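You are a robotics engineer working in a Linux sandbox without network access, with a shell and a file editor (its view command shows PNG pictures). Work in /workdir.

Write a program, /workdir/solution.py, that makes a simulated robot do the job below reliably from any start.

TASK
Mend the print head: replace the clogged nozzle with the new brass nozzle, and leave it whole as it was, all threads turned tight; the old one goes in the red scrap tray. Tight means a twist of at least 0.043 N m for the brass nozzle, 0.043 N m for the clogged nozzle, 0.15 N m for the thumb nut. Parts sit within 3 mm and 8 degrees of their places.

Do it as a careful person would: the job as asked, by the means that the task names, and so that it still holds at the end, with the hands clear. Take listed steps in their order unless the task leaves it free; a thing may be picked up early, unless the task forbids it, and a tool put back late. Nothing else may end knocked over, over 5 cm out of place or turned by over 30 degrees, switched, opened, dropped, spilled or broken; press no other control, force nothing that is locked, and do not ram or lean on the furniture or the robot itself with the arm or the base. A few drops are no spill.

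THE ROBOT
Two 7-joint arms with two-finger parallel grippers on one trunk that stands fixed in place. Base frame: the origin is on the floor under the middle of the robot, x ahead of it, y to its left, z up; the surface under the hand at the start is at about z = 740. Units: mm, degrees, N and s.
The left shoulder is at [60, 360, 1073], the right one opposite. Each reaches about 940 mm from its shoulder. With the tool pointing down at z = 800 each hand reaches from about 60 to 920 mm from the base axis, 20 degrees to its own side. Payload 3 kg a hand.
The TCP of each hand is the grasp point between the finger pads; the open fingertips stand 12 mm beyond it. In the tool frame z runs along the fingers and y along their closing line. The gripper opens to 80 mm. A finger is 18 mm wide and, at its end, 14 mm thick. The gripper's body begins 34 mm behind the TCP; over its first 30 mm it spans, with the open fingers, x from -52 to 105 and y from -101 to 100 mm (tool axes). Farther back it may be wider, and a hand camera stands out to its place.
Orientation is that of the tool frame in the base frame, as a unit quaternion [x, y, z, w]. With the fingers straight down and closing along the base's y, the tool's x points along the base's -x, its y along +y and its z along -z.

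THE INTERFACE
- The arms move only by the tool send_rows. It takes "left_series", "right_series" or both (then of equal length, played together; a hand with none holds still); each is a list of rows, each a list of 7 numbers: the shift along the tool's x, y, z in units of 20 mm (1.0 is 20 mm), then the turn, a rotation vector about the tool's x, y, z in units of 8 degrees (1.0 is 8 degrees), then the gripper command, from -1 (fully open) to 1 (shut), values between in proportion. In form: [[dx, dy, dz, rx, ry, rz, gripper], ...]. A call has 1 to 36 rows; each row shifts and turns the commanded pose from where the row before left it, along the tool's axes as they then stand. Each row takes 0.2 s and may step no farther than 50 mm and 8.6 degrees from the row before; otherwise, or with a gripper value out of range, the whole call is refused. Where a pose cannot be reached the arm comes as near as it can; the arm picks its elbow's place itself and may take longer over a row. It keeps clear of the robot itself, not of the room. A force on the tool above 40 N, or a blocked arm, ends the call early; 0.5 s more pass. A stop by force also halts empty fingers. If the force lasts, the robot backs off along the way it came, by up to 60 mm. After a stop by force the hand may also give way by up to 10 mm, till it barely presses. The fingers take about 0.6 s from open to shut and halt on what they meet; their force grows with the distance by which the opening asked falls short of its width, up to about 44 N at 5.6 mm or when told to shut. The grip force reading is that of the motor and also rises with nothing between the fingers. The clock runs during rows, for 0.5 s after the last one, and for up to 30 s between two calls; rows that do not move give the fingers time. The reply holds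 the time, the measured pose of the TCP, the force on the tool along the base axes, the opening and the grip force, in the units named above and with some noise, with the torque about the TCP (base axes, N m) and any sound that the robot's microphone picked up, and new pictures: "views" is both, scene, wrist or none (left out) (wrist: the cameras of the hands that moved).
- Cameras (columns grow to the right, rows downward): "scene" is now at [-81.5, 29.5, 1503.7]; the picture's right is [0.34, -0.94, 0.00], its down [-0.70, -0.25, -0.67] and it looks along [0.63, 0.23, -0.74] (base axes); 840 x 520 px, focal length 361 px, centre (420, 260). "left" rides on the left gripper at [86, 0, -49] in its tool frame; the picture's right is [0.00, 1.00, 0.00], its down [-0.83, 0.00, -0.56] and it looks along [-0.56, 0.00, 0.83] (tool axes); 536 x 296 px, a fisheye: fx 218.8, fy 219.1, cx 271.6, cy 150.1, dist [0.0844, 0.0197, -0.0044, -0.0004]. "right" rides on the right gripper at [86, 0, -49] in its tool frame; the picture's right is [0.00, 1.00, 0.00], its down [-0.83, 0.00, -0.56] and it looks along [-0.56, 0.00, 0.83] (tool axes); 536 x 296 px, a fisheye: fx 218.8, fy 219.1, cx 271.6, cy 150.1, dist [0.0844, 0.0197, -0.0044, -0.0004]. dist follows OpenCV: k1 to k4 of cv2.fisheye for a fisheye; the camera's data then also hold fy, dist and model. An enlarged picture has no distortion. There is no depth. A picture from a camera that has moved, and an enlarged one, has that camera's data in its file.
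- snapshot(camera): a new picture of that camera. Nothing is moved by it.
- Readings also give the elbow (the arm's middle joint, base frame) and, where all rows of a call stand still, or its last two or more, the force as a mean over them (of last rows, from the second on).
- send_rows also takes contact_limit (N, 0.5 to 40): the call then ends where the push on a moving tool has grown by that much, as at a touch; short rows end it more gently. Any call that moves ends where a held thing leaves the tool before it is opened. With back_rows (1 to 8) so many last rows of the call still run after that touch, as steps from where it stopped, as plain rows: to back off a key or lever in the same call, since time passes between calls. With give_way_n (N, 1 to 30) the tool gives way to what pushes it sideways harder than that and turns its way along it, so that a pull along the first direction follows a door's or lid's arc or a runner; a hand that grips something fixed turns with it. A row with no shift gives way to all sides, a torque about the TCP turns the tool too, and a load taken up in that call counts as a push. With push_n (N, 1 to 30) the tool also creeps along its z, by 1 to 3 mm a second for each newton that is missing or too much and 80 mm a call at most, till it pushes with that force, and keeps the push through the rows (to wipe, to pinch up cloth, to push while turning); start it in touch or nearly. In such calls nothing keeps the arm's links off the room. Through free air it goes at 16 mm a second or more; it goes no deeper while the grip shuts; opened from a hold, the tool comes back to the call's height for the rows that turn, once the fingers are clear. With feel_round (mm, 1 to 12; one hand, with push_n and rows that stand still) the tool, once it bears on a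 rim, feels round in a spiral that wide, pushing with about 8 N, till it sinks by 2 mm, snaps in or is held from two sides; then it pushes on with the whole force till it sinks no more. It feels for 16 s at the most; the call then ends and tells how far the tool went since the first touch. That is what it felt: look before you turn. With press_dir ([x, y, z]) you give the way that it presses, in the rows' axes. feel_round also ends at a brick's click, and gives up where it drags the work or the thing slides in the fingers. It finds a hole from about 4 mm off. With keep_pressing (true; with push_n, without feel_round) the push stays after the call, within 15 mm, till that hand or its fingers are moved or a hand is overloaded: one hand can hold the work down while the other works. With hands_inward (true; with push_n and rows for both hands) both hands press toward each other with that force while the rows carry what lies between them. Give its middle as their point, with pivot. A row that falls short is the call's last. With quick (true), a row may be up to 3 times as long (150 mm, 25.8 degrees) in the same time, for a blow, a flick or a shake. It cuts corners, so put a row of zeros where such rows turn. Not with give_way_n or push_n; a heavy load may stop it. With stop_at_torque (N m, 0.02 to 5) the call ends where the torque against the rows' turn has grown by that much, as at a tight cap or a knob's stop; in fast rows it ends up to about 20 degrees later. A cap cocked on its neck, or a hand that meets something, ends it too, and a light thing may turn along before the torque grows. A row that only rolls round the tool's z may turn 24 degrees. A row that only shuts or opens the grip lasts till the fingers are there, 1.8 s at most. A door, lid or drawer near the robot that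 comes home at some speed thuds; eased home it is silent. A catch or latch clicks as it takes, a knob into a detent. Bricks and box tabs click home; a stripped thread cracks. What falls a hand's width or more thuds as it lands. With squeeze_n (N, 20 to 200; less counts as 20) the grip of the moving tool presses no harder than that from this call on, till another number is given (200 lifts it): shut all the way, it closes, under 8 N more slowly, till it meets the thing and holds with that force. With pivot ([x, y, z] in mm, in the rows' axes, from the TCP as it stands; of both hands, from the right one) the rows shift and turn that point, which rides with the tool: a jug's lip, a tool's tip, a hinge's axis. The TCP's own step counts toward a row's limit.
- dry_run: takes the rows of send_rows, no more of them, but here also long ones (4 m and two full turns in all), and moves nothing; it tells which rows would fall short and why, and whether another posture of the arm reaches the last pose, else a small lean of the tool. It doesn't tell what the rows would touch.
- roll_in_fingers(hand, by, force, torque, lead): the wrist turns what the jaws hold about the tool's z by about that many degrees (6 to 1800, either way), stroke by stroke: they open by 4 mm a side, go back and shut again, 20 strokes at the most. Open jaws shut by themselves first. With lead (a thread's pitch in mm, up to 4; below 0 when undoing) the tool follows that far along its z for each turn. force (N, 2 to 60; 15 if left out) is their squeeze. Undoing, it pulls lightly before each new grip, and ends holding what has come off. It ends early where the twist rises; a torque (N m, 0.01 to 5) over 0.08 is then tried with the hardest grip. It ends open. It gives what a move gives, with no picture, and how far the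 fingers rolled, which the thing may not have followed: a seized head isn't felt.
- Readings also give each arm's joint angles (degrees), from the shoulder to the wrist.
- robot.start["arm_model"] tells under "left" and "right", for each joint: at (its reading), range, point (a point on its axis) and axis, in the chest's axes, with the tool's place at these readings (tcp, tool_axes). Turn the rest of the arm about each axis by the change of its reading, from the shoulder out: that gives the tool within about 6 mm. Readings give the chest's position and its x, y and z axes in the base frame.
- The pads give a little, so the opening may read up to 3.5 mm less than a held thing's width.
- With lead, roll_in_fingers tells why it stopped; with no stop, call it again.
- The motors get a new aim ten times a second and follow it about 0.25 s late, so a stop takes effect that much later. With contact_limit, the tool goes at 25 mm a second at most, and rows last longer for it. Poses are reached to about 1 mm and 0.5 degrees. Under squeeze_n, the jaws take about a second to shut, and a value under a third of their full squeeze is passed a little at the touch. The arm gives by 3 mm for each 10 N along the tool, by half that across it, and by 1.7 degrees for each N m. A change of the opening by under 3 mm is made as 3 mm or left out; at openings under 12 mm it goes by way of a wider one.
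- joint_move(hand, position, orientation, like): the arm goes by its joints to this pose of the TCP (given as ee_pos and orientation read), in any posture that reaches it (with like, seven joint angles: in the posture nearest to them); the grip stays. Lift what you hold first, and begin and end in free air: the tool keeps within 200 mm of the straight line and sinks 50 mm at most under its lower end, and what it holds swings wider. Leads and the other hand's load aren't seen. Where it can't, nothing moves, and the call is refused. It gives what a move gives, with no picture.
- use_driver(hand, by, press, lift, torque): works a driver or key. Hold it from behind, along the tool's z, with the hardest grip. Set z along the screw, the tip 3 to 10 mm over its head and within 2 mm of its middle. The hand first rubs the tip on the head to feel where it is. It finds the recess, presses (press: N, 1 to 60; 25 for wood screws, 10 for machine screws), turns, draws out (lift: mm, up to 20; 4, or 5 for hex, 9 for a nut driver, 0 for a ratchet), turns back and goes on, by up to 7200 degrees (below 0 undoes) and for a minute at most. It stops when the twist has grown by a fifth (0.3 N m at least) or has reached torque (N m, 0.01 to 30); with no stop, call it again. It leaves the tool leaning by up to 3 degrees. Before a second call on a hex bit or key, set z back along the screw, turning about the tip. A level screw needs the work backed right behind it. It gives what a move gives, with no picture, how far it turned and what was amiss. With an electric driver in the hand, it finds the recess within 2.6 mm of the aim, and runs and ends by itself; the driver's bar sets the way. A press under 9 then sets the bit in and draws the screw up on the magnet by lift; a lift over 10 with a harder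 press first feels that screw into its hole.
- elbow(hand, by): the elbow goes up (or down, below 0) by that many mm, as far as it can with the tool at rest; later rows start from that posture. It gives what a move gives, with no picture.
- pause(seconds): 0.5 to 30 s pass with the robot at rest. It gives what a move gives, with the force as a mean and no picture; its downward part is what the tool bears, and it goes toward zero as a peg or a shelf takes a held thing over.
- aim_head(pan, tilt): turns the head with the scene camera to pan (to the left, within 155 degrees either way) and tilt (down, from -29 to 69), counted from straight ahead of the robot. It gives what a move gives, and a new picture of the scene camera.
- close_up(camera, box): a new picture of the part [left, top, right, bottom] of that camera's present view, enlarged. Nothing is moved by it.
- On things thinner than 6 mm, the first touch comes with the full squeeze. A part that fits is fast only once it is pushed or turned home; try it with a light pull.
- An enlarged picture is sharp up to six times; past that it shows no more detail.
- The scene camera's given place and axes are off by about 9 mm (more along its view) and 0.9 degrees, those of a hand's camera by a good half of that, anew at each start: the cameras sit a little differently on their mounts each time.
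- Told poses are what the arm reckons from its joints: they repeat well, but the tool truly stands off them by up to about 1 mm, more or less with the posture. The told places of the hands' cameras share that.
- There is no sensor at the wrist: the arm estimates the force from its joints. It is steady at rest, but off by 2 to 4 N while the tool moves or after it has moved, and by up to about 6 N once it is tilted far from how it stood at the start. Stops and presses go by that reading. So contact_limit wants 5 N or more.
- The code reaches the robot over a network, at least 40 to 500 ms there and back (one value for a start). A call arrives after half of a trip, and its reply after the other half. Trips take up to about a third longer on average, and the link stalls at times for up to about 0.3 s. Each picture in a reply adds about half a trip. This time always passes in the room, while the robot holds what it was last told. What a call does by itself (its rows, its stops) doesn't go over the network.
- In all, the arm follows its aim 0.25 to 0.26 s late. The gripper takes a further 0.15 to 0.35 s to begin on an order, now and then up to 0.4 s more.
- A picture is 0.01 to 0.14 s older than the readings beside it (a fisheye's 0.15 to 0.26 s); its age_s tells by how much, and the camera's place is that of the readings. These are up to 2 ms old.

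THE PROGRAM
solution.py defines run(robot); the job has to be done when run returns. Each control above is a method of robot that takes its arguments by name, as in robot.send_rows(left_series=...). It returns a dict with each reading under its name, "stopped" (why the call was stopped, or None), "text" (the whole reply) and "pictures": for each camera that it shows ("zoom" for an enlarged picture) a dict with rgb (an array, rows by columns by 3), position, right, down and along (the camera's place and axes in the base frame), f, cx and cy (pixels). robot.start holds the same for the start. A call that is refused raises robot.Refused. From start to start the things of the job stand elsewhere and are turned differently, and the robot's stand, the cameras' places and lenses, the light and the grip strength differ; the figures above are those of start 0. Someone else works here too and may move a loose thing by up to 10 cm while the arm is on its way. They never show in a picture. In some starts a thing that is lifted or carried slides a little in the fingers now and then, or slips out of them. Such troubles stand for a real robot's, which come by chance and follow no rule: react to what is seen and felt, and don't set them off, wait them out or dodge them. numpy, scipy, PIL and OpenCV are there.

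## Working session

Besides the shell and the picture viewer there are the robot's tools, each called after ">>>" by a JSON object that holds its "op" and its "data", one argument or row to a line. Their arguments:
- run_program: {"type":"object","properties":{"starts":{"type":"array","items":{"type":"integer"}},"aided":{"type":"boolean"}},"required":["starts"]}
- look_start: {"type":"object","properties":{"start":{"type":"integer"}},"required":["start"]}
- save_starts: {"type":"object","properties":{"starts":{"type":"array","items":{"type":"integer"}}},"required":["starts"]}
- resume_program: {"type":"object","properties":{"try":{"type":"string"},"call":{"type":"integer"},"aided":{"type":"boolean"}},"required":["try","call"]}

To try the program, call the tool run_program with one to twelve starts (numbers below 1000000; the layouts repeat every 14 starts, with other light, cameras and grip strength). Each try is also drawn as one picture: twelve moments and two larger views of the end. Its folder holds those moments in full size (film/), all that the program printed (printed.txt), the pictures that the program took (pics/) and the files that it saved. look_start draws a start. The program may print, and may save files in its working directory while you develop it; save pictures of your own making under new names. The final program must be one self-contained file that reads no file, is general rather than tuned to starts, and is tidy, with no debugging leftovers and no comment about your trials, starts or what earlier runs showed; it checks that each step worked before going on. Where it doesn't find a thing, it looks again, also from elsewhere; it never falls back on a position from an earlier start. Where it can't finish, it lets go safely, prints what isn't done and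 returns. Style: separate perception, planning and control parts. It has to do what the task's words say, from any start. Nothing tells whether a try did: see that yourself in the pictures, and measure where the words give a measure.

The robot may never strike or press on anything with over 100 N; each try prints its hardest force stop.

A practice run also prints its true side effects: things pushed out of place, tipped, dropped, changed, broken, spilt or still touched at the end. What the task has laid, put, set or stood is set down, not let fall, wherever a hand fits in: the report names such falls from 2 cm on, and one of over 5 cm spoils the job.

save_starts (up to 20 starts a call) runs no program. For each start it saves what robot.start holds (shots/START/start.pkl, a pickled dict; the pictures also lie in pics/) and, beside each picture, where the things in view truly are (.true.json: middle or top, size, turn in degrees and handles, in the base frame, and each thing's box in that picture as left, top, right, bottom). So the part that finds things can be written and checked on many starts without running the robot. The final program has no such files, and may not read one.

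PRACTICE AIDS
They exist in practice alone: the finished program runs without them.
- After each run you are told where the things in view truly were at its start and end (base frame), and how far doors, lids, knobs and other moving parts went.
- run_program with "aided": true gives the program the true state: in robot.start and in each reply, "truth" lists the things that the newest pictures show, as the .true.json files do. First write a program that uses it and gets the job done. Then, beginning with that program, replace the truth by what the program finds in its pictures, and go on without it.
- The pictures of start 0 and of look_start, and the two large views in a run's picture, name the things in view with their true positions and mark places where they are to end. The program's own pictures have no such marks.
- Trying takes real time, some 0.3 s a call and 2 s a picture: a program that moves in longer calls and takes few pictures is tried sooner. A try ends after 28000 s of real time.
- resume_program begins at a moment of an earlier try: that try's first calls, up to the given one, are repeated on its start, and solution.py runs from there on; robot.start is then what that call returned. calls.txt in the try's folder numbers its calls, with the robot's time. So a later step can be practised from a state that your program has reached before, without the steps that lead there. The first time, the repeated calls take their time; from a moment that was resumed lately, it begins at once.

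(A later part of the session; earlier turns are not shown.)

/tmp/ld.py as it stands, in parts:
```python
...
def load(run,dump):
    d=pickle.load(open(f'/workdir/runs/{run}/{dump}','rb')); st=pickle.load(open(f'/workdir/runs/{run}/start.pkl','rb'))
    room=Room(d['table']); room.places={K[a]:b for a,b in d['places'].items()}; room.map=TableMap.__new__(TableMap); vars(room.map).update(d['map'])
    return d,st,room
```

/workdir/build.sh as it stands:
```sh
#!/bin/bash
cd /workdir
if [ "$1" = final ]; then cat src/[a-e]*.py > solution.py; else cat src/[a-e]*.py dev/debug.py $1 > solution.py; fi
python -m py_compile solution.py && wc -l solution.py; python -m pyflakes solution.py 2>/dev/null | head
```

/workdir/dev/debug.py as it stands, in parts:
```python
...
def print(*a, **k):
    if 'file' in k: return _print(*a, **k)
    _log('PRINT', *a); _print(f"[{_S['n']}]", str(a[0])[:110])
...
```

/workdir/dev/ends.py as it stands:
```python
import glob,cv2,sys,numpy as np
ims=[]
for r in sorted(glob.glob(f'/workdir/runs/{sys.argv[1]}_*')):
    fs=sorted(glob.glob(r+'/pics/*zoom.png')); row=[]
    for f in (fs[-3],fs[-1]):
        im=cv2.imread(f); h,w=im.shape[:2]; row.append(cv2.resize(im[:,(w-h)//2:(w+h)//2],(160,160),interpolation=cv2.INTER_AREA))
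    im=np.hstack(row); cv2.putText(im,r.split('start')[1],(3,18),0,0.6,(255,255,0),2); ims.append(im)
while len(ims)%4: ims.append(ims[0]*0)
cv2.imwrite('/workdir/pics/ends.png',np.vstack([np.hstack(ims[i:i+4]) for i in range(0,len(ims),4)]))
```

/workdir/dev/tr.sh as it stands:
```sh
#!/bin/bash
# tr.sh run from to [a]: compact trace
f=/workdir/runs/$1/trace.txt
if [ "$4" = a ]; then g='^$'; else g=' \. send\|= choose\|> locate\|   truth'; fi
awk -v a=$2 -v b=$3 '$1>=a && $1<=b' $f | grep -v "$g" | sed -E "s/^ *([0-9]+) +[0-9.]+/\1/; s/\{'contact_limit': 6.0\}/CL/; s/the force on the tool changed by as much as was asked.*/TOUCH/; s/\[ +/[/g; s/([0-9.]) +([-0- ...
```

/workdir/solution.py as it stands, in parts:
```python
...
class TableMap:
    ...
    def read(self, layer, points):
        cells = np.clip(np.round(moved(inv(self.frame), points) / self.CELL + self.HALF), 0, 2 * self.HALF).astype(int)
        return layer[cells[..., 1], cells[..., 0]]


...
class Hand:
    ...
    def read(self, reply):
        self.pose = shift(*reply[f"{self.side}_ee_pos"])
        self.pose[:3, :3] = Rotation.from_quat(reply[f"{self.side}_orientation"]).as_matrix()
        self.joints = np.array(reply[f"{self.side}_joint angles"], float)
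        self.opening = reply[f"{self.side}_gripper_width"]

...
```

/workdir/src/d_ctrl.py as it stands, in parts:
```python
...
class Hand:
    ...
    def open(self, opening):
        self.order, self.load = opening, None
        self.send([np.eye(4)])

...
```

>>> {"op": "run_program", "data": {
  "starts": [211,167,168,169,170,171,172,173,174,175,177,178],
  "aided": true
}}

```text
start 211: the program ran to its end; ended at 1380 s after 468 calls; force stops 0; side effects: none; picture: runs/054_start211/film.png
truly, at the start (base frame, mm): fan duct middle [680.0, 53.0, 846.0], turned -90.0 degrees; brass nozzle middle [580.0, -33.0, 746.0], turned -104.0 degrees; thumb nut middle [680.0, 98.0, 852.0], turned -90.0 degrees; red scrap tray top [746.0, 204.0, 744.0], turned 170.0 degrees
truly, at the end (base frame, mm): fan duct middle [680.0, 53.0, 846.0], turned -90.0 degrees; brass nozzle middle [680.0, 50.0, 839.0], turned 152.0 degrees; thumb nut middle [680.0, 98.0, 852.0], turned -164.0 degrees; clogged nozzle middle [754.0, 203.0, 750.0], turned 90.0 degrees; red scrap tray top [747.0, 204.0, 744.0], turned 170.0 degrees
[468] The print head is mended.
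calls 468 time 1379.7 cpu 52

start 167: the program ran to its end; ended at 1211 s after 446 calls; force stops 0; side effects: none; picture: runs/054_start167/film.png
truly, at the start (base frame, mm): fan duct middle [680.0, 3.0, 846.0], turned -90.0 degrees; brass nozzle middle [588.0, -166.0, 746.0], turned 137.0 degrees; thumb nut middle [680.0, 48.0, 852.0], turned -90.0 degrees; red scrap tray top [629.0, 159.0, 744.0], turned 44.0 degrees; red scrap tray middle [629.0, 159.0, 751.0], turned 44.0 degrees; leaflet middle [870.0, 63.0, 873.0], turned -101.0 degrees
truly, at the end (base frame, mm): fan duct middle [681.0, 3.0, 846.0], turned -90.0 degrees; brass nozzle middle [680.0, 0.0, 839.0], turned -158.0 degrees; thumb nut middle [680.0, 48.0, 852.0], turned 51.0 degrees; clogged nozzle middle [629.0, 162.0, 751.0], turned -58.0 degrees; red scrap tray top [629.0, 159.0, 744.0], turned 44.0 degrees
[446] The print head is mended.
calls 446 time 1210.4 cpu 35

start 168: the program ran to its end; ended at 1115 s after 409 calls; force stops 0; side effects: none; picture: runs/054_start168/film.png
truly, at the start (base frame, mm): fan duct middle [680.0, 103.0, 846.0], turned -90.0 degrees; brass nozzle middle [575.0, 117.0, 746.0], turned -143.0 degrees; thumb nut middle [680.0, 148.0, 852.0], turned -90.0 degrees; red scrap tray top [669.0, 293.0, 744.0], turned -59.0 degrees; red scrap tray middle [669.0, 293.0, 751.0], turned -59.0 degrees
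truly, at the end (base frame, mm): fan duct middle [680.0, 103.0, 846.0], turned -90.0 degrees; brass nozzle middle [680.0, 100.0, 839.0], turned -174.0 degrees; thumb nut middle [680.0, 148.0, 852.0], turned 62.0 degrees; clogged nozzle middle [678.0, 297.0, 751.0], turned 119.0 degrees; red scrap tray top [669.0, 293.0, 744.0], turned -59.0 degrees
[409] The print head is mended.
calls 409 time 1115.4 cpu 36

start 169: the program ran to its end; ended at 1162 s after 436 calls; force stops 0; side effects: none; picture: runs/054_start169/film.png
truly, at the start (base frame, mm): fan duct middle [680.0, 53.0, 846.0], turned -90.0 degrees; brass nozzle middle [580.0, -33.0, 746.0], turned -104.0 degrees; thumb nut middle [680.0, 98.0, 852.0], turned -90.0 degrees; red scrap tray top [746.0, 204.0, 744.0], turned 170.0 degrees; red scrap tray middle [746.0, 204.0, 751.0], turned 170.0 degrees
truly, at the end (base frame, mm): fan duct middle [680.0, 53.0, 846.0], turned -90.0 degrees; brass nozzle middle [680.0, 50.0, 839.0], turned 165.0 degrees; thumb nut middle [680.0, 98.0, 852.0], turned 112.0 degrees; clogged nozzle middle [746.0, 204.0, 750.0], turned -61.0 degrees; red scrap tray top [747.0, 204.0, 744.0], turned 170.0 degrees
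[327] Setback: the jaws have missed the thumb nut
[436] The print head is mended.
calls 436 time 1162.2 cpu 39

start 170: the program ran to its end; ended at 1199 s after 406 calls; force stops 0; side effects: none; picture: runs/054_start170/film.png
truly, at the start (base frame, mm): fan duct middle [680.0, 103.0, 846.0], turned -90.0 degrees; brass nozzle middle [772.0, 28.0, 746.0], turned 20.0 degrees; thumb nut middle [680.0, 148.0, 852.0], turned -90.0 degrees; red scrap tray top [587.0, 240.0, 744.0], turned -88.0 degrees; red scrap tray middle [587.0, 240.0, 751.0], turned -88.0 degrees
truly, at the end (base frame, mm): fan duct middle [680.0, 103.0, 846.0], turned -90.0 degrees; thumb nut middle [680.0, 148.0, 852.0], turned 61.0 degrees; clogged nozzle middle [584.0, 238.0, 751.0], turned 120.0 degrees; red scrap tray top [587.0, 240.0, 744.0], turned -88.0 degrees; red scrap tray middle [587.0, 240.0, 751.0], turned -88.0 degrees
[406] The print head is mended.
calls 406 time 1199.1 cpu 35

start 171: the program ran to its end; ended at 1226 s after 421 calls; force stops 0; side effects: none; picture: runs/054_start171/film.png
truly, at the start (base frame, mm): fan duct middle [730.0, 3.0, 846.0], turned -90.0 degrees; brass nozzle middle [693.0, -147.0, 746.0], turned -84.0 degrees; thumb nut middle [730.0, 48.0, 852.0], turned -90.0 degrees; red scrap tray top [751.0, 150.0, 744.0], turned -161.0 degrees; red scrap tray middle [751.0, 150.0, 751.0], turned -161.0 degrees
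truly, at the end (base frame, mm): fan duct middle [730.0, 3.0, 846.0], turned -90.0 degrees; brass nozzle middle [730.0, 0.0, 839.0], turned -86.0 degrees; thumb nut middle [730.0, 48.0, 852.0], turned 65.0 degrees; clogged nozzle middle [753.0, 151.0, 751.0], turned 149.0 degrees; red scrap tray top [752.0, 150.0, 744.0], turned -161.0 degrees
[421] The print head is mended.
calls 421 time 1226.1 cpu 37

start 172: the program ran to its end; ended at 1153 s after 406 calls; force stops 0; side effects: none; picture: runs/054_start172/film.png
truly, at the start (base frame, mm): fan duct middle [730.0, 53.0, 846.0], turned -90.0 degrees; brass nozzle middle [798.0, -153.0, 746.0], turned -140.0 degrees; thumb nut middle [730.0, 98.0, 852.0], turned -90.0 degrees; red scrap tray top [851.0, -51.0, 744.0], turned -12.0 degrees
truly, at the end (base frame, mm): fan duct middle [730.0, 53.0, 846.0], turned -90.0 degrees; brass nozzle middle [730.0, 50.0, 839.0], turned 173.0 degrees; thumb nut middle [730.0, 98.0, 852.0], turned 38.0 degrees; clogged nozzle middle [828.0, -46.0, 751.0], turned -90.0 degrees; red scrap tray top [851.0, -51.0, 744.0], turned -12.0 degrees
[406] The print head is mended.
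calls 406 time 1153.3 cpu 34

start 173: the program ran to its end; ended at 1311 s after 407 calls; force stops 0; side effects: none; picture: runs/054_start173/film.png
truly, at the start (base frame, mm): fan duct middle [780.0, 53.0, 846.0], turned -90.0 degrees; brass nozzle middle [659.0, 108.0, 746.0], turned -82.0 degrees; thumb nut middle [780.0, 98.0, 852.0], turned -90.0 degrees; red scrap tray top [765.0, 280.0, 744.0], turned -105.0 degrees; red scrap tray middle [765.0, 280.0, 751.0], turned -105.0 degrees
truly, at the end (base frame, mm): fan duct middle [780.0, 53.0, 846.0], turned -90.0 degrees; brass nozzle middle [780.0, 50.0, 839.0], turned -163.0 degrees; thumb nut middle [780.0, 98.0, 852.0], turned -14.0 degrees; clogged nozzle middle [764.0, 280.0, 751.0], turned 179.0 degrees; red scrap tray top [765.0, 280.0, 744.0], turned -105.0 degrees
[407] The print head is mended.
calls 407 time 1311.1 cpu 24

start 174: the program ran to its end; ended at 1095 s after 368 calls; force stops 0; side effects: none; picture: runs/054_start174/film.png
truly, at the start (base frame, mm): fan duct middle [680.0, 3.0, 846.0], turned -90.0 degrees; brass nozzle middle [614.0, -118.0, 746.0], turned -22.0 degrees; silicone sock middle [680.0, 0.0, 840.0], turned -90.0 degrees; thumb nut middle [680.0, 48.0, 852.0], turned -90.0 degrees; red scrap tray top [638.0, 150.0, 744.0], turned 29.0 degrees; red scrap tray middle [638.0, 150.0, 751.0], turned 29.0 degrees
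truly, at the end (base frame, mm): fan duct middle [680.0, 3.0, 846.0], turned -90.0 degrees; brass nozzle middle [680.0, 0.0, 839.0], turned -158.0 degrees; silicone sock middle [680.0, 0.0, 840.0], turned -90.0 degrees; thumb nut middle [680.0, 48.0, 852.0], turned 59.0 degrees; clogged nozzle middle [640.0, 151.0, 751.0], turned 120.0 degrees; red scrap tray top [638.0, 150.0, 744.0], turned 29.0 degrees
[368] The print head is mended.
calls 368 time 1094.7 cpu 23

start 175: the program ran to its end; ended at 1033 s after 379 calls; force stops 0; side effects: none; picture: runs/054_start175/film.png
truly, at the start (base frame, mm): fan duct middle [680.0, 3.0, 846.0], turned -90.0 degrees; brass nozzle middle [652.0, -235.0, 746.0], turned 96.0 degrees; thumb nut middle [680.0, 48.0, 852.0], turned -90.0 degrees; red scrap tray top [704.0, 260.0, 744.0], turned -89.0 degrees; red scrap tray middle [704.0, 260.0, 751.0], turned -89.0 degrees
truly, at the end (base frame, mm): fan duct middle [680.0, 3.0, 846.0], turned -90.0 degrees; brass nozzle middle [680.0, 0.0, 839.0], turned 158.0 degrees; thumb nut middle [680.0, 48.0, 852.0], turned 77.0 degrees; clogged nozzle middle [692.0, 230.0, 751.0], turned 119.0 degrees; red scrap tray top [705.0, 260.0, 744.0], turned -89.0 degrees
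[379] The print head is mended.
calls 379 time 1032.8 cpu 24

start 177: the program ran to its end; ended at 1305 s after 446 calls; force stops 0; side effects: none; picture: runs/054_start177/film.png
truly, at the start (base frame, mm): fan duct middle [730.0, 53.0, 846.0], turned -90.0 degrees; brass nozzle middle [780.0, 12.0, 746.0], turned -47.0 degrees; silicone sock middle [730.0, 50.0, 840.0], turned -90.0 degrees; thumb nut middle [730.0, 98.0, 852.0], turned -90.0 degrees; red scrap tray top [695.0, 276.0, 744.0], turned -83.0 degrees; red scrap tray middle [695.0, 276.0, 751.0], turned -83.0 degrees
truly, at the end (base frame, mm): fan duct middle [730.0, 53.0, 846.0], turned -90.0 degrees; thumb nut middle [730.0, 98.0, 852.0], turned -25.0 degrees; clogged nozzle middle [697.0, 280.0, 751.0], turned 119.0 degrees; red scrap tray top [695.0, 276.0, 744.0], turned -83.0 degrees
[446] The print head is mended.
calls 446 time 1304.7 cpu 66

start 178: the program ran to its end; ended at 1122 s after 381 calls; force stops 0; side effects: none; picture: runs/054_start178/film.png
truly, at the start (base frame, mm): fan duct middle [780.0, 103.0, 846.0], turned -90.0 degrees; brass nozzle middle [708.0, 26.0, 746.0], turned -45.0 degrees; thumb nut middle [780.0, 148.0, 852.0], turned -90.0 degrees; red scrap tray top [703.0, 294.0, 744.0], turned -81.0 degrees; red scrap tray middle [703.0, 294.0, 751.0], turned -81.0 degrees
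truly, at the end (base frame, mm): fan duct middle [780.0, 103.0, 846.0], turned -90.0 degrees; brass nozzle middle [780.0, 100.0, 839.0], turned -147.0 degrees; thumb nut middle [780.0, 148.0, 852.0], turned 40.0 degrees; clogged nozzle middle [702.0, 295.0, 751.0], turned 119.0 degrees; red scrap tray top [703.0, 294.0, 744.0], turned -81.0 degrees
[381] The print head is mended.
calls 381 time 1121.5 cpu 33
```

```bash
cd /workdir && W=150 dev/tr.sh 054_start169 317 342 a | grep -v "choose\|> pick\|descend\|search" | grep -i "nut\|truth\|send" | grep -A14 "locate.*nut" | head -36; python - <<'E'
import glob,re,pickle,numpy as np
# calls where a located thing was far from its prior
for r in sorted(glob.glob('/workdir/runs/05[24]*')+glob.glob('/workdir/runs/04[38]*')):
    try: rec=pickle.load(open(r+'/rec.pkl','rb'))
    except Exception: continue
    o=[f"{x['kind'].split()[0] if 'noz' in x['kind'] else x['kind'].split()[-1]}@{x['n']}" for x in rec if x['f']=='locate' and x['arg'][0] is not None and np.linalg.norm(x['arg'][0][:2,3]-x['res'][:2,3])>45]
    if o: print(r[-12:].replace('_start','/'),*o,end='; ')
E
```

```text
319    > locate right nut
320       located [580.1 49.5 740.7]z[0 0 100]y90 truth [580.0, 49.0, 748.0] 89.0 0
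321    . send r 1  [579.7 49.7 792.] s180 l0 w 36.9 F [0.4 0.8 -0.7]
322    . send r 1  [579.8 48.7 791.] s-180 l0 w 36.9 F [0.5 0.1 0.1]
323    . send r 1  [580.5 49.7 792.3] s-180 l0 w 36.9 F [0.9 -0.2 -0.7]
324    . send r 1  [580.5 49.7 791.2] s-180 l0 w 36.9 F [1.4 0.1 -0.7]
325     . send r 7 CL [579.8 49.5 764.9] s180 l-0 w 36.9 F [0.1 -0.1 -1.6]
326     . send r 5 CL [579.4 49.6 759.6] s-180 l0 w 36.9 F [1. 0.1 -1.3]
327   . send r 1 {'squeeze_n': 200.0} [579.3 49.6 759.5] s-180 l0 w 0.0 F [0.9 0.1 -1.2]
327  ! pick Setback('the jaws have missed the thumb nut')
327 ! put_on Setback('the jaws have missed the thumb nut')
327 PRINT Setback: the jaws have missed the thumb nut
328  . send r 1  [579.3 49.6 759.5] s-180 l0 w 25.9 F [1. 0.1 -1.3]
329  . send r 6  [579.3 49.5 793.3] s-180 l0 w 25.9 F [1.2 0.4 -1.3]
330  . send r 11  [620.6 49.1 1026.1] s-179 l-0 w 25.9 F [1.8 0. -0.9]
--
333  > locate right nut
334      truth [576.0, -34.0, 748.0] yaw 87.0 tilt 0
334   > find_again nut
334    > find nut
335     = on_seat pic336 nut [679.4 98.5 844.5]z[0 0 100]y91 -> (2.18 0.00)
335        truth [576.0, -34.0, 748.0] yaw 87.0 tilt 0
335     > scan right nut [679.9 50.5 795.6] 1.50
337         truth [576.0, -34.0, 748.0] yaw 87.0 tilt 0 mine [577.2 -33.3 749.2] tilt 0.0
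337     located [577.2 -33.3 740.7]z[0 0 100]y-47 truth [576.0, -34.0, 748.0] 87.0 0
338     located [761.3 216.5 751.2]z[-87 -49 0]y-149 truth [746.0, 204.0, 750.0] -61.0 90
338 > put_on nut
339    . send r 12  [576.7 -34.3 791.2] s178 l0 w 37.6 F [0. 0.5 -1.1]
340    . send r 1  [577.5 -33.4 791.1] s178 l-0 w 37.6 F [-0.3 0.3 -0.4]
341    . send r 1  [576.5 -33.1 791.7] s178 l0 w 37.6 F [0. 0.5 -0.9]
342    . send r 1  [577.8 -33.9 791.6] s178 l0 w 37.6 F [0.9 0.3 -0.3]
043/127 brass@228 brass@228 brass@246; 043/128 sock@251; 043/131 sock@258; 043/137 sock@264; 043/138 brass@231 brass@257; 048/142 sock@284; 048/149 brass@276; 052/158 brass@243; 052/161 brass@191 brass@203; 052/166 brass@255; 054/169 nut@338; 
```

```bash
cd /workdir && ./build.sh final && tail -6 solution.py && wc -l solution.py && grep -n -i -E "truth|base64|debug|open\(|pickle|imwrite" solution.py; python -c "import ast;ast.parse(open('solution.py').read())"; python -m pyflakes solution.py 2>&1 | head
```

```text
1858 solution.py
                self.locate(self.busy, kind)
        self.scrap()


def run(robot):
    Job(robot).run()
1858 solution.py
1304:    def open(self, opening):
1357:        self.open(opening)
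1423:            hand.open(max(hand.opening + 12, 26))
1707:        hand.open(min(80, max(option.opening, hand.opening + 10)))
1814:            hand.open(option.opening)
1837:        hand.open(max(hand.opening, 2 * kind.radius + 12))
python3.13: No module named pyflakes
```

>>> {"op": "run_program", "data": {
  "starts": [212,213,214,215,216,217,218,219,220,221,222,223]
}}

```text
start 212: the program ran to its end; ended at 1035 s after 390 calls; force stops 0; side effects: none; picture: runs/055_start212/film.png
truly, at the start (base frame, mm): fan duct middle [680.0, 103.0, 846.0], turned -90.0 degrees; brass nozzle middle [772.0, 28.0, 746.0], turned 20.0 degrees; thumb nut middle [680.0, 148.0, 852.0], turned -90.0 degrees; red scrap tray top [587.0, 240.0, 744.0], turned -88.0 degrees; red scrap tray middle [587.0, 240.0, 751.0], turned -88.0 degrees
truly, at the end (base frame, mm): fan duct middle [680.0, 103.0, 846.0], turned -90.0 degrees; thumb nut middle [680.0, 148.0, 852.0], turned -119.0 degrees; clogged nozzle middle [587.0, 238.0, 751.0], turned 118.0 degrees; red scrap tray top [587.0, 239.0, 744.0], turned -88.0 degrees; red scrap tray middle [587.0, 239.0, 751.0], turned -88.0 degrees
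The print head is mended.

start 213: the program ran to its end; ended at 1096 s after 401 calls; force stops 0; side effects: none; picture: runs/055_start213/film.png
truly, at the start (base frame, mm): fan duct middle [730.0, 3.0, 846.0], turned -90.0 degrees; brass nozzle middle [693.0, -147.0, 746.0], turned -84.0 degrees; silicone sock middle [730.0, 0.0, 840.0], turned -90.0 degrees; thumb nut middle [730.0, 48.0, 852.0], turned -90.0 degrees; red scrap tray top [751.0, 150.0, 744.0], turned -161.0 degrees; red scrap tray middle [751.0, 150.0, 751.0], turned -161.0 degrees
truly, at the end (base frame, mm): fan duct middle [730.0, 3.0, 846.0], turned -90.0 degrees; brass nozzle middle [730.0, 0.0, 839.0], turned 161.0 degrees; silicone sock middle [730.0, 0.0, 840.0], turned -93.0 degrees; thumb nut middle [730.0, 48.0, 852.0], turned 71.0 degrees; clogged nozzle middle [751.0, 148.0, 751.0], turned -179.0 degrees; red scrap tray top [751.0, 150.0, 744.0], turned -161.0 degrees
The print head is mended.

start 214: the program ran to its end; ended at 1156 s after 439 calls; force stops 0; side effects: none; picture: runs/055_start214/film.png
truly, at the start (base frame, mm): fan duct middle [730.0, 53.0, 846.0], turned -90.0 degrees; brass nozzle middle [798.0, -153.0, 746.0], turned -140.0 degrees; thumb nut middle [730.0, 98.0, 852.0], turned -90.0 degrees; red scrap tray top [851.0, -51.0, 744.0], turned -12.0 degrees
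truly, at the end (base frame, mm): fan duct middle [730.0, 53.0, 846.0], turned -90.0 degrees; brass nozzle middle [730.0, 50.0, 839.0], turned 172.0 degrees; thumb nut middle [730.0, 98.0, 852.0], turned 35.0 degrees; clogged nozzle middle [820.0, -47.0, 751.0], turned -89.0 degrees; red scrap tray top [851.0, -51.0, 744.0], turned -12.0 degrees
The print head is mended.

start 215: the program ran to its end; ended at 1104 s after 401 calls; force stops 0; side effects: none; picture: runs/055_start215/film.png
truly, at the start (base frame, mm): fan duct middle [780.0, 53.0, 846.0], turned -90.0 degrees; brass nozzle middle [659.0, 108.0, 746.0], turned -82.0 degrees; thumb nut middle [780.0, 98.0, 852.0], turned -90.0 degrees; red scrap tray top [765.0, 280.0, 744.0], turned -105.0 degrees; red scrap tray middle [765.0, 280.0, 751.0], turned -105.0 degrees
truly, at the end (base frame, mm): fan duct middle [780.0, 53.0, 846.0], turned -90.0 degrees; brass nozzle middle [780.0, 50.0, 839.0], turned -173.0 degrees; thumb nut middle [780.0, 98.0, 852.0], turned 74.0 degrees; clogged nozzle middle [765.0, 285.0, 751.0], turned 179.0 degrees; red scrap tray top [765.0, 280.0, 744.0], turned -105.0 degrees
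The print head is mended.

start 216: the program ran to its end; ended at 1151 s after 390 calls; force stops 0; side effects: none; picture: runs/055_start216/film.png
truly, at the start (base frame, mm): fan duct middle [680.0, 3.0, 846.0], turned -90.0 degrees; brass nozzle middle [614.0, -118.0, 746.0], turned -22.0 degrees; thumb nut middle [680.0, 48.0, 852.0], turned -90.0 degrees; red scrap tray top [638.0, 150.0, 744.0], turned 29.0 degrees; red scrap tray middle [638.0, 150.0, 751.0], turned 29.0 degrees
truly, at the end (base frame, mm): fan duct middle [680.0, 3.0, 846.0], turned -90.0 degrees; brass nozzle middle [680.0, 0.0, 839.0], turned -167.0 degrees; thumb nut middle [680.0, 48.0, 852.0], turned 55.0 degrees; clogged nozzle middle [636.0, 151.0, 751.0], turned 120.0 degrees; red scrap tray top [638.0, 150.0, 744.0], turned 29.0 degrees
The print head is mended.

start 217: the program ran to its end; ended at 1311 s after 432 calls; force stops 0; side effects: none; picture: runs/055_start217/film.png
truly, at the start (base frame, mm): fan duct middle [680.0, 3.0, 846.0], turned -90.0 degrees; brass nozzle middle [652.0, -235.0, 746.0], turned 96.0 degrees; thumb nut middle [680.0, 48.0, 852.0], turned -90.0 degrees; red scrap tray top [704.0, 260.0, 744.0], turned -89.0 degrees; red scrap tray middle [704.0, 260.0, 751.0], turned -89.0 degrees
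truly, at the end (base frame, mm): fan duct middle [680.0, 3.0, 846.0], turned -90.0 degrees; brass nozzle middle [680.0, 0.0, 839.0], turned 175.0 degrees; thumb nut middle [680.0, 48.0, 852.0], turned 50.0 degrees; clogged nozzle middle [706.0, 262.0, 751.0], turned 119.0 degrees; red scrap tray top [704.0, 260.0, 744.0], turned -89.0 degrees
The print head is mended.

start 218: the program ran to its end; ended at 1072 s after 380 calls; force stops 0; side effects: none; picture: runs/055_start218/film.png
truly, at the start (base frame, mm): fan duct middle [680.0, 53.0, 846.0], turned -90.0 degrees; brass nozzle middle [597.0, -73.0, 746.0], turned 51.0 degrees; thumb nut middle [680.0, 98.0, 852.0], turned -90.0 degrees; red scrap tray top [717.0, 167.0, 744.0], turned 159.0 degrees
truly, at the end (base frame, mm): fan duct middle [680.0, 53.0, 846.0], turned -90.0 degrees; brass nozzle middle [680.0, 50.0, 839.0], turned 158.0 degrees; thumb nut middle [680.0, 98.0, 852.0], turned -81.0 degrees; clogged nozzle middle [707.0, 172.0, 751.0], turned 121.0 degrees; red scrap tray top [717.0, 167.0, 744.0], turned 159.0 degrees
The print head is mended.

start 219: the program ran to its end; ended at 939 s after 678 calls; force stops 0; side effects: ph nozzle on the floor; picture: runs/055_start219/film.png
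truly, at the start (base frame, mm): fan duct middle [730.0, 53.0, 846.0], turned -90.0 degrees; brass nozzle middle [780.0, 12.0, 746.0], turned -47.0 degrees; thumb nut middle [730.0, 98.0, 852.0], turned -90.0 degrees; red scrap tray top [695.0, 276.0, 744.0], turned -83.0 degrees; red scrap tray middle [695.0, 276.0, 751.0], turned -83.0 degrees
truly, at the end (base frame, mm): fan duct middle [628.0, 28.0, 748.0], turned 30.0 degrees; silicone sock middle [650.0, 170.0, 752.0], turned -120.0 degrees; thumb nut middle [629.0, 109.0, 748.0], turned 75.0 degrees; clogged nozzle middle [696.0, 280.0, 751.0], turned 119.0 degrees; red scrap tray top [695.0, 276.0, 744.0], turned -83.0 degrees
Setback: the brass nozzle has slipped out of the fingers
Setback: the brass nozzle is not to be seen
Setback: the brass nozzle is not to be seen
Setback: the brass nozzle is not to be seen
Setback: the brass nozzle is not to be seen
Setback: the brass nozzle is not to be seen
Not done: fit the brass nozzle; fit the silicone sock; fit the fan duct; fit the thumb nut; check the clogged nozzle in the tray

start 220: the program ran to its end; ended at 1141 s after 393 calls; force stops 0; side effects: none; picture: runs/055_start220/film.png
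truly, at the start (base frame, mm): fan duct middle [780.0, 103.0, 846.0], turned -90.0 degrees; brass nozzle middle [708.0, 26.0, 746.0], turned -45.0 degrees; thumb nut middle [780.0, 148.0, 852.0], turned -90.0 degrees; red scrap tray top [703.0, 294.0, 744.0], turned -81.0 degrees; red scrap tray middle [703.0, 294.0, 751.0], turned -81.0 degrees
truly, at the end (base frame, mm): fan duct middle [780.0, 103.0, 846.0], turned -90.0 degrees; brass nozzle middle [780.0, 100.0, 839.0], turned -146.0 degrees; thumb nut middle [780.0, 148.0, 852.0], turned 0.0 degrees; clogged nozzle middle [706.0, 297.0, 751.0], turned 119.0 degrees; red scrap tray top [703.0, 294.0, 744.0], turned -81.0 degrees
The print head is mended.

start 221: the program ran to its end; ended at 1164 s after 392 calls; force stops 0; side effects: none; picture: runs/055_start221/film.png
truly, at the start (base frame, mm): fan duct middle [549.0, 412.0, 846.0], turned -45.0 degrees; brass nozzle middle [526.0, 312.0, 746.0], turned -77.0 degrees; silicone sock middle [551.0, 410.0, 840.0], turned -45.0 degrees; thumb nut middle [517.0, 444.0, 852.0], turned -45.0 degrees; red scrap tray top [717.0, 367.0, 744.0], turned 0.0 degrees
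truly, at the end (base frame, mm): fan duct middle [549.0, 412.0, 846.0], turned -44.0 degrees; brass nozzle middle [551.0, 410.0, 839.0], turned 36.0 degrees; silicone sock middle [551.0, 410.0, 840.0], turned -45.0 degrees; thumb nut middle [517.0, 444.0, 852.0], turned 109.0 degrees; clogged nozzle middle [717.0, 365.0, 751.0], turned 0.0 degrees; red scrap tray top [717.0, 367.0, 744.0], turned 0.0 degrees
The print head is mended.

start 222: the program ran to its end; ended at 1258 s after 471 calls; force stops 0; side effects: none; picture: runs/055_start222/film.png
truly, at the start (base frame, mm): fan duct middle [730.0, -47.0, 846.0], turned -90.0 degrees; thumb nut middle [730.0, -2.0, 852.0], turned -90.0 degrees; red scrap tray top [692.0, 146.0, 744.0], turned -67.0 degrees
truly, at the end (base frame, mm): fan duct middle [730.0, -47.0, 846.0], turned -90.0 degrees; thumb nut middle [730.0, -2.0, 852.0], turned 67.0 degrees; clogged nozzle middle [684.0, 130.0, 751.0], turned -27.0 degrees; red scrap tray top [692.0, 146.0, 744.0], turned -67.0 degrees
The print head is mended.

start 223: the program ran to its end; ended at 1203 s after 404 calls; force stops 0; side effects: none; picture: runs/055_start223/film.png
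truly, at the start (base frame, mm): fan duct middle [680.0, 3.0, 846.0], turned -90.0 degrees; brass nozzle middle [588.0, -166.0, 746.0], turned 137.0 degrees; thumb nut middle [680.0, 48.0, 852.0], turned -90.0 degrees; red scrap tray top [629.0, 159.0, 744.0], turned 44.0 degrees; red scrap tray middle [629.0, 159.0, 751.0], turned 44.0 degrees
truly, at the end (base frame, mm): fan duct middle [680.0, 3.0, 846.0], turned -90.0 degrees; brass nozzle middle [680.0, 0.0, 839.0], turned -163.0 degrees; thumb nut middle [680.0, 48.0, 852.0], turned 43.0 degrees; clogged nozzle middle [634.0, 164.0, 751.0], turned 120.0 degrees; red scrap tray top [629.0, 160.0, 744.0], turned 44.0 degrees
The print head is mended.
```

```bash
cd /workdir && cp solution.py dev/final_v2.py && python dev/ends.py 055; cat runs/055_start219/printed.txt; ls runs/055_start219 runs/055_start219/pics | head -150; wc -l runs/055_start219/calls.txt
```

```text
Setback: the brass nozzle has slipped out of the fingers
Setback: the brass nozzle is not to be seen
Setback: the brass nozzle is not to be seen
Setback: the brass nozzle is not to be seen
Setback: the brass nozzle is not to be seen
Setback: the brass nozzle is not to be seen
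Not done: fit the brass nozzle; fit the silicone sock; fit the fan duct; fit the thumb nut; check the clogged nozzle in the tray
runs/055_start219:
calls.txt
film
film.png
pics
printed.txt
solution.py

runs/055_start219/pics:
000_left.json
000_left.png
000_right.json
000_right.png
000_scene.json
000_scene.png
003_scene.json
003_scene.png
004_zoom.json
004_zoom.png
009_zoom.json
009_zoom.png
010_zoom.json
010_zoom.png
014_zoom.json
014_zoom.png
022_zoom.json
022_zoom.png
026_zoom.json
026_zoom.png
031_zoom.json
031_zoom.png
036_zoom.json
036_zoom.png
046_zoom.json
046_zoom.png
047_zoom.json
047_zoom.png
049_zoom.json
049_zoom.png
050_zoom.json
050_zoom.png
051_zoom.json
051_zoom.png
052_zoom.json
052_zoom.png
053_zoom.json
053_zoom.png
054_zoom.json
054_zoom.png
055_zoom.json
055_zoom.png
056_zoom.json
056_zoom.png
057_zoom.json
057_zoom.png
058_zoom.json
058_zoom.png
059_zoom.json
059_zoom.png
067_zoom.json
067_zoom.png
068_zoom.json
068_zoom.png
069_zoom.json
069_zoom.png
070_zoom.json
070_zoom.png
071_zoom.json
071_zoom.png
116_zoom.json
116_zoom.png
122_zoom.json
122_zoom.png
147_zoom.json
147_zoom.png
153_zoom.json
153_zoom.png
173_zoom.json
173_zoom.png
176_zoom.json
176_zoom.png
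225_zoom.json
225_zoom.png
230_zoom.json
230_zoom.png
231_zoom.json
231_zoom.png
238_zoom.json
238_zoom.png
244_zoom.json
244_zoom.png
251_zoom.json
251_zoom.png
259_zoom.json
259_zoom.png
265_zoom.json
265_zoom.png
270_zoom.json
270_zoom.png
288_zoom.json
288_zoom.png
289_zoom.json
289_zoom.png
290_zoom.json
290_zoom.png
291_zoom.json
291_zoom.png
292_zoom.json
292_zoom.png
293_zoom.json
293_zoom.png
294_zoom.json
294_zoom.png
295_zoom.json
295_zoom.png
296_zoom.json
296_zoom.png
297_zoom.json
297_zoom.png
298_zoom.json
298_zoom.png
299_zoom.json
299_zoom.png
300_zoom.json
300_zoom.png
301_zoom.json
301_zoom.png
302_zoom.json
302_zoom.png
303_zoom.json
303_zoom.png
304_zoom.json
304_zoom.png
305_zoom.json
305_zoom.png
310_zoom.json
310_zoom.png
311_zoom.json
311_zoom.png
312_zoom.json
312_zoom.png
313_zoom.json
313_zoom.png
314_zoom.json
314_zoom.png
315_zoom.json
315_zoom.png
316_zoom.json
316_zoom.png
317_zoom.json
678 runs/055_start219/calls.txt
```

View /workdir/runs/055_start219/film.png

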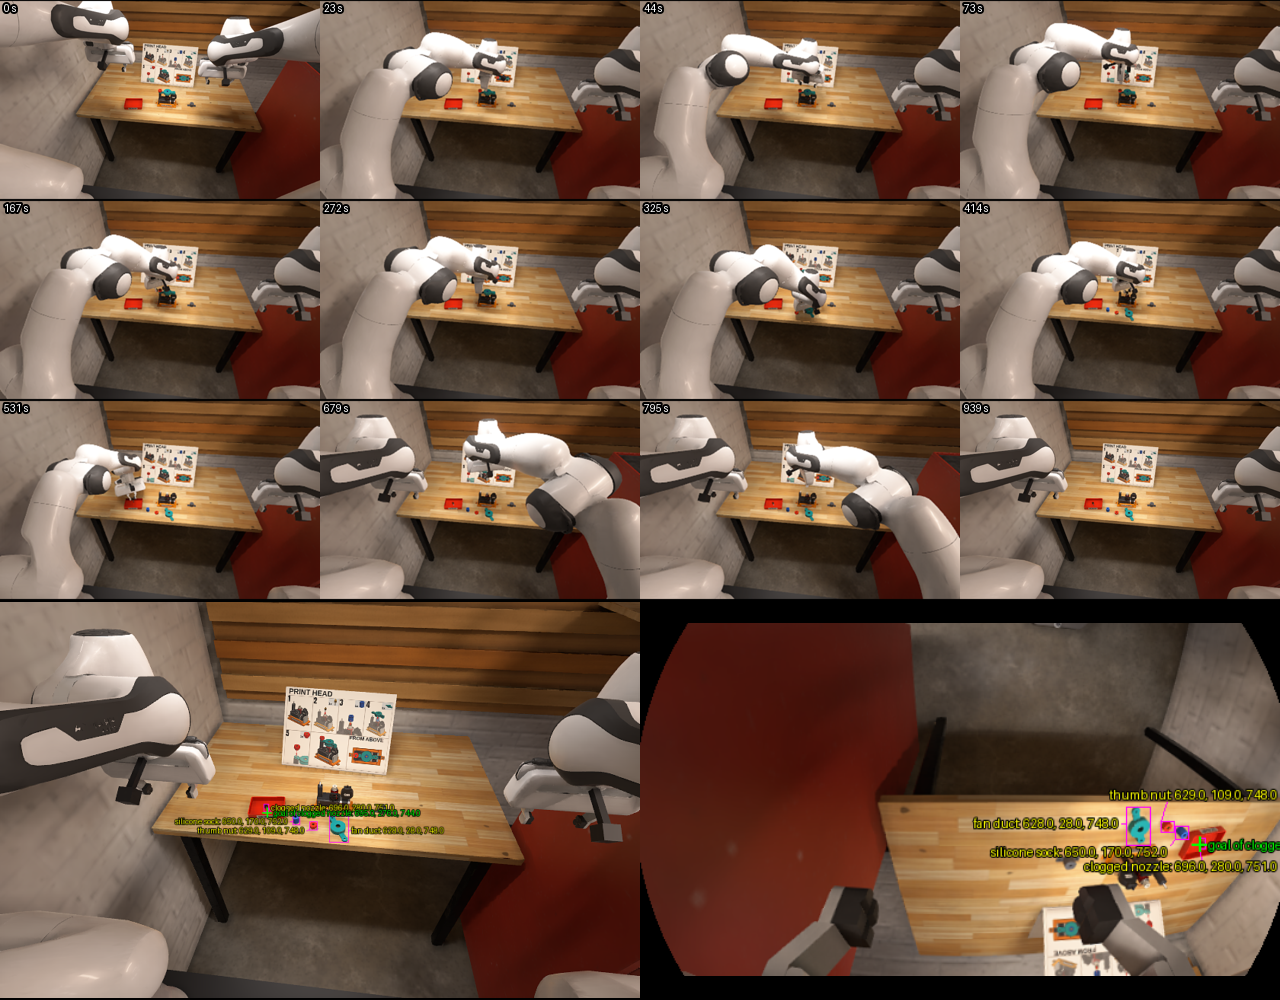

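View /workdir/pics/ends.png

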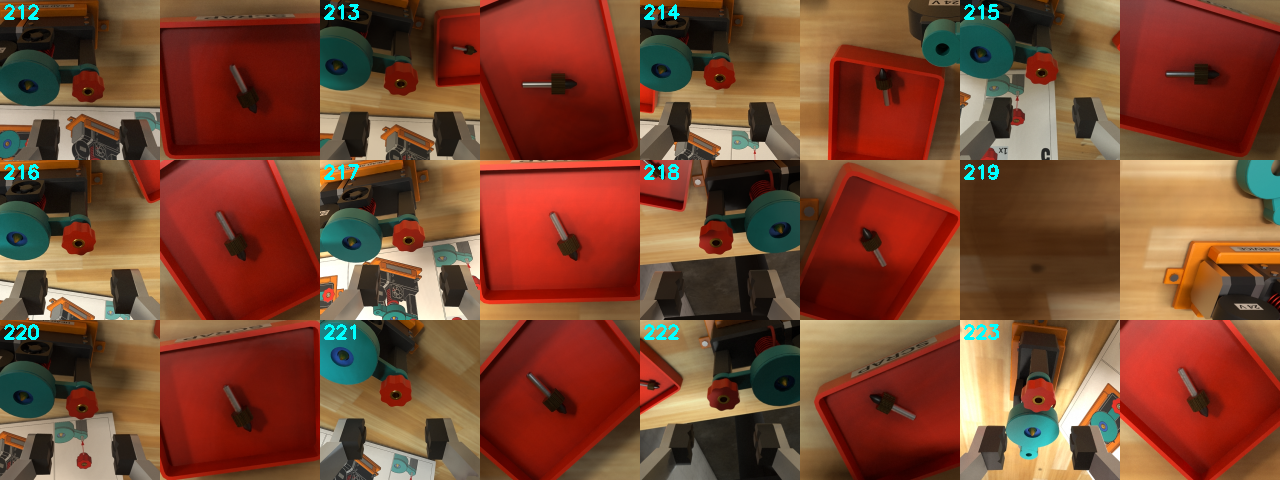

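```bash
cd /workdir && sed -n 236,290p runs/055_start219/calls.txt | cut -c1-260
```

```text
236 643.6 s send_rows
237 644.6 s send_rows
238 644.7 s close_up
239 646.6 s send_rows
240 648.6 s send_rows
241 650.4 s send_rows
242 652.1 s send_rows
243 653.9 s send_rows
244 659.5 s elbow
245 666.4 s send_rows
246 667.5 s send_rows
247 669.3 s send_rows
248 671.0 s elbow
249 679.0 s send_rows
250 680.2 s send_rows
251 681.0 s send_rows
252 681.9 s send_rows
253 682.7 s send_rows
254 684.3 s send_rows
255 684.4 s close_up
256 684.8 s close_up
257 685.0 s close_up
258 685.2 s close_up
259 685.3 s close_up
260 685.6 s close_up
261 685.8 s close_up
262 685.9 s close_up
263 686.2 s close_up
264 686.5 s close_up
265 686.8 s close_up
266 687.0 s close_up
267 687.2 s close_up
268 687.5 s close_up
269 687.7 s close_up
270 687.8 s close_up
271 688.0 s close_up
272 688.2 s close_up
273 689.6 s elbow
274 693.5 s send_rows
275 694.3 s send_rows
276 695.2 s send_rows
277 695.3 s close_up
278 695.5 s close_up
279 695.7 s close_up
280 696.0 s close_up
281 696.4 s close_up
282 696.7 s close_up
283 696.8 s close_up
284 697.1 s close_up
285 697.5 s close_up
286 697.7 s close_up
287 697.9 s close_up
288 698.3 s close_up
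289 698.7 s close_up
290 700.1 s elbow
```

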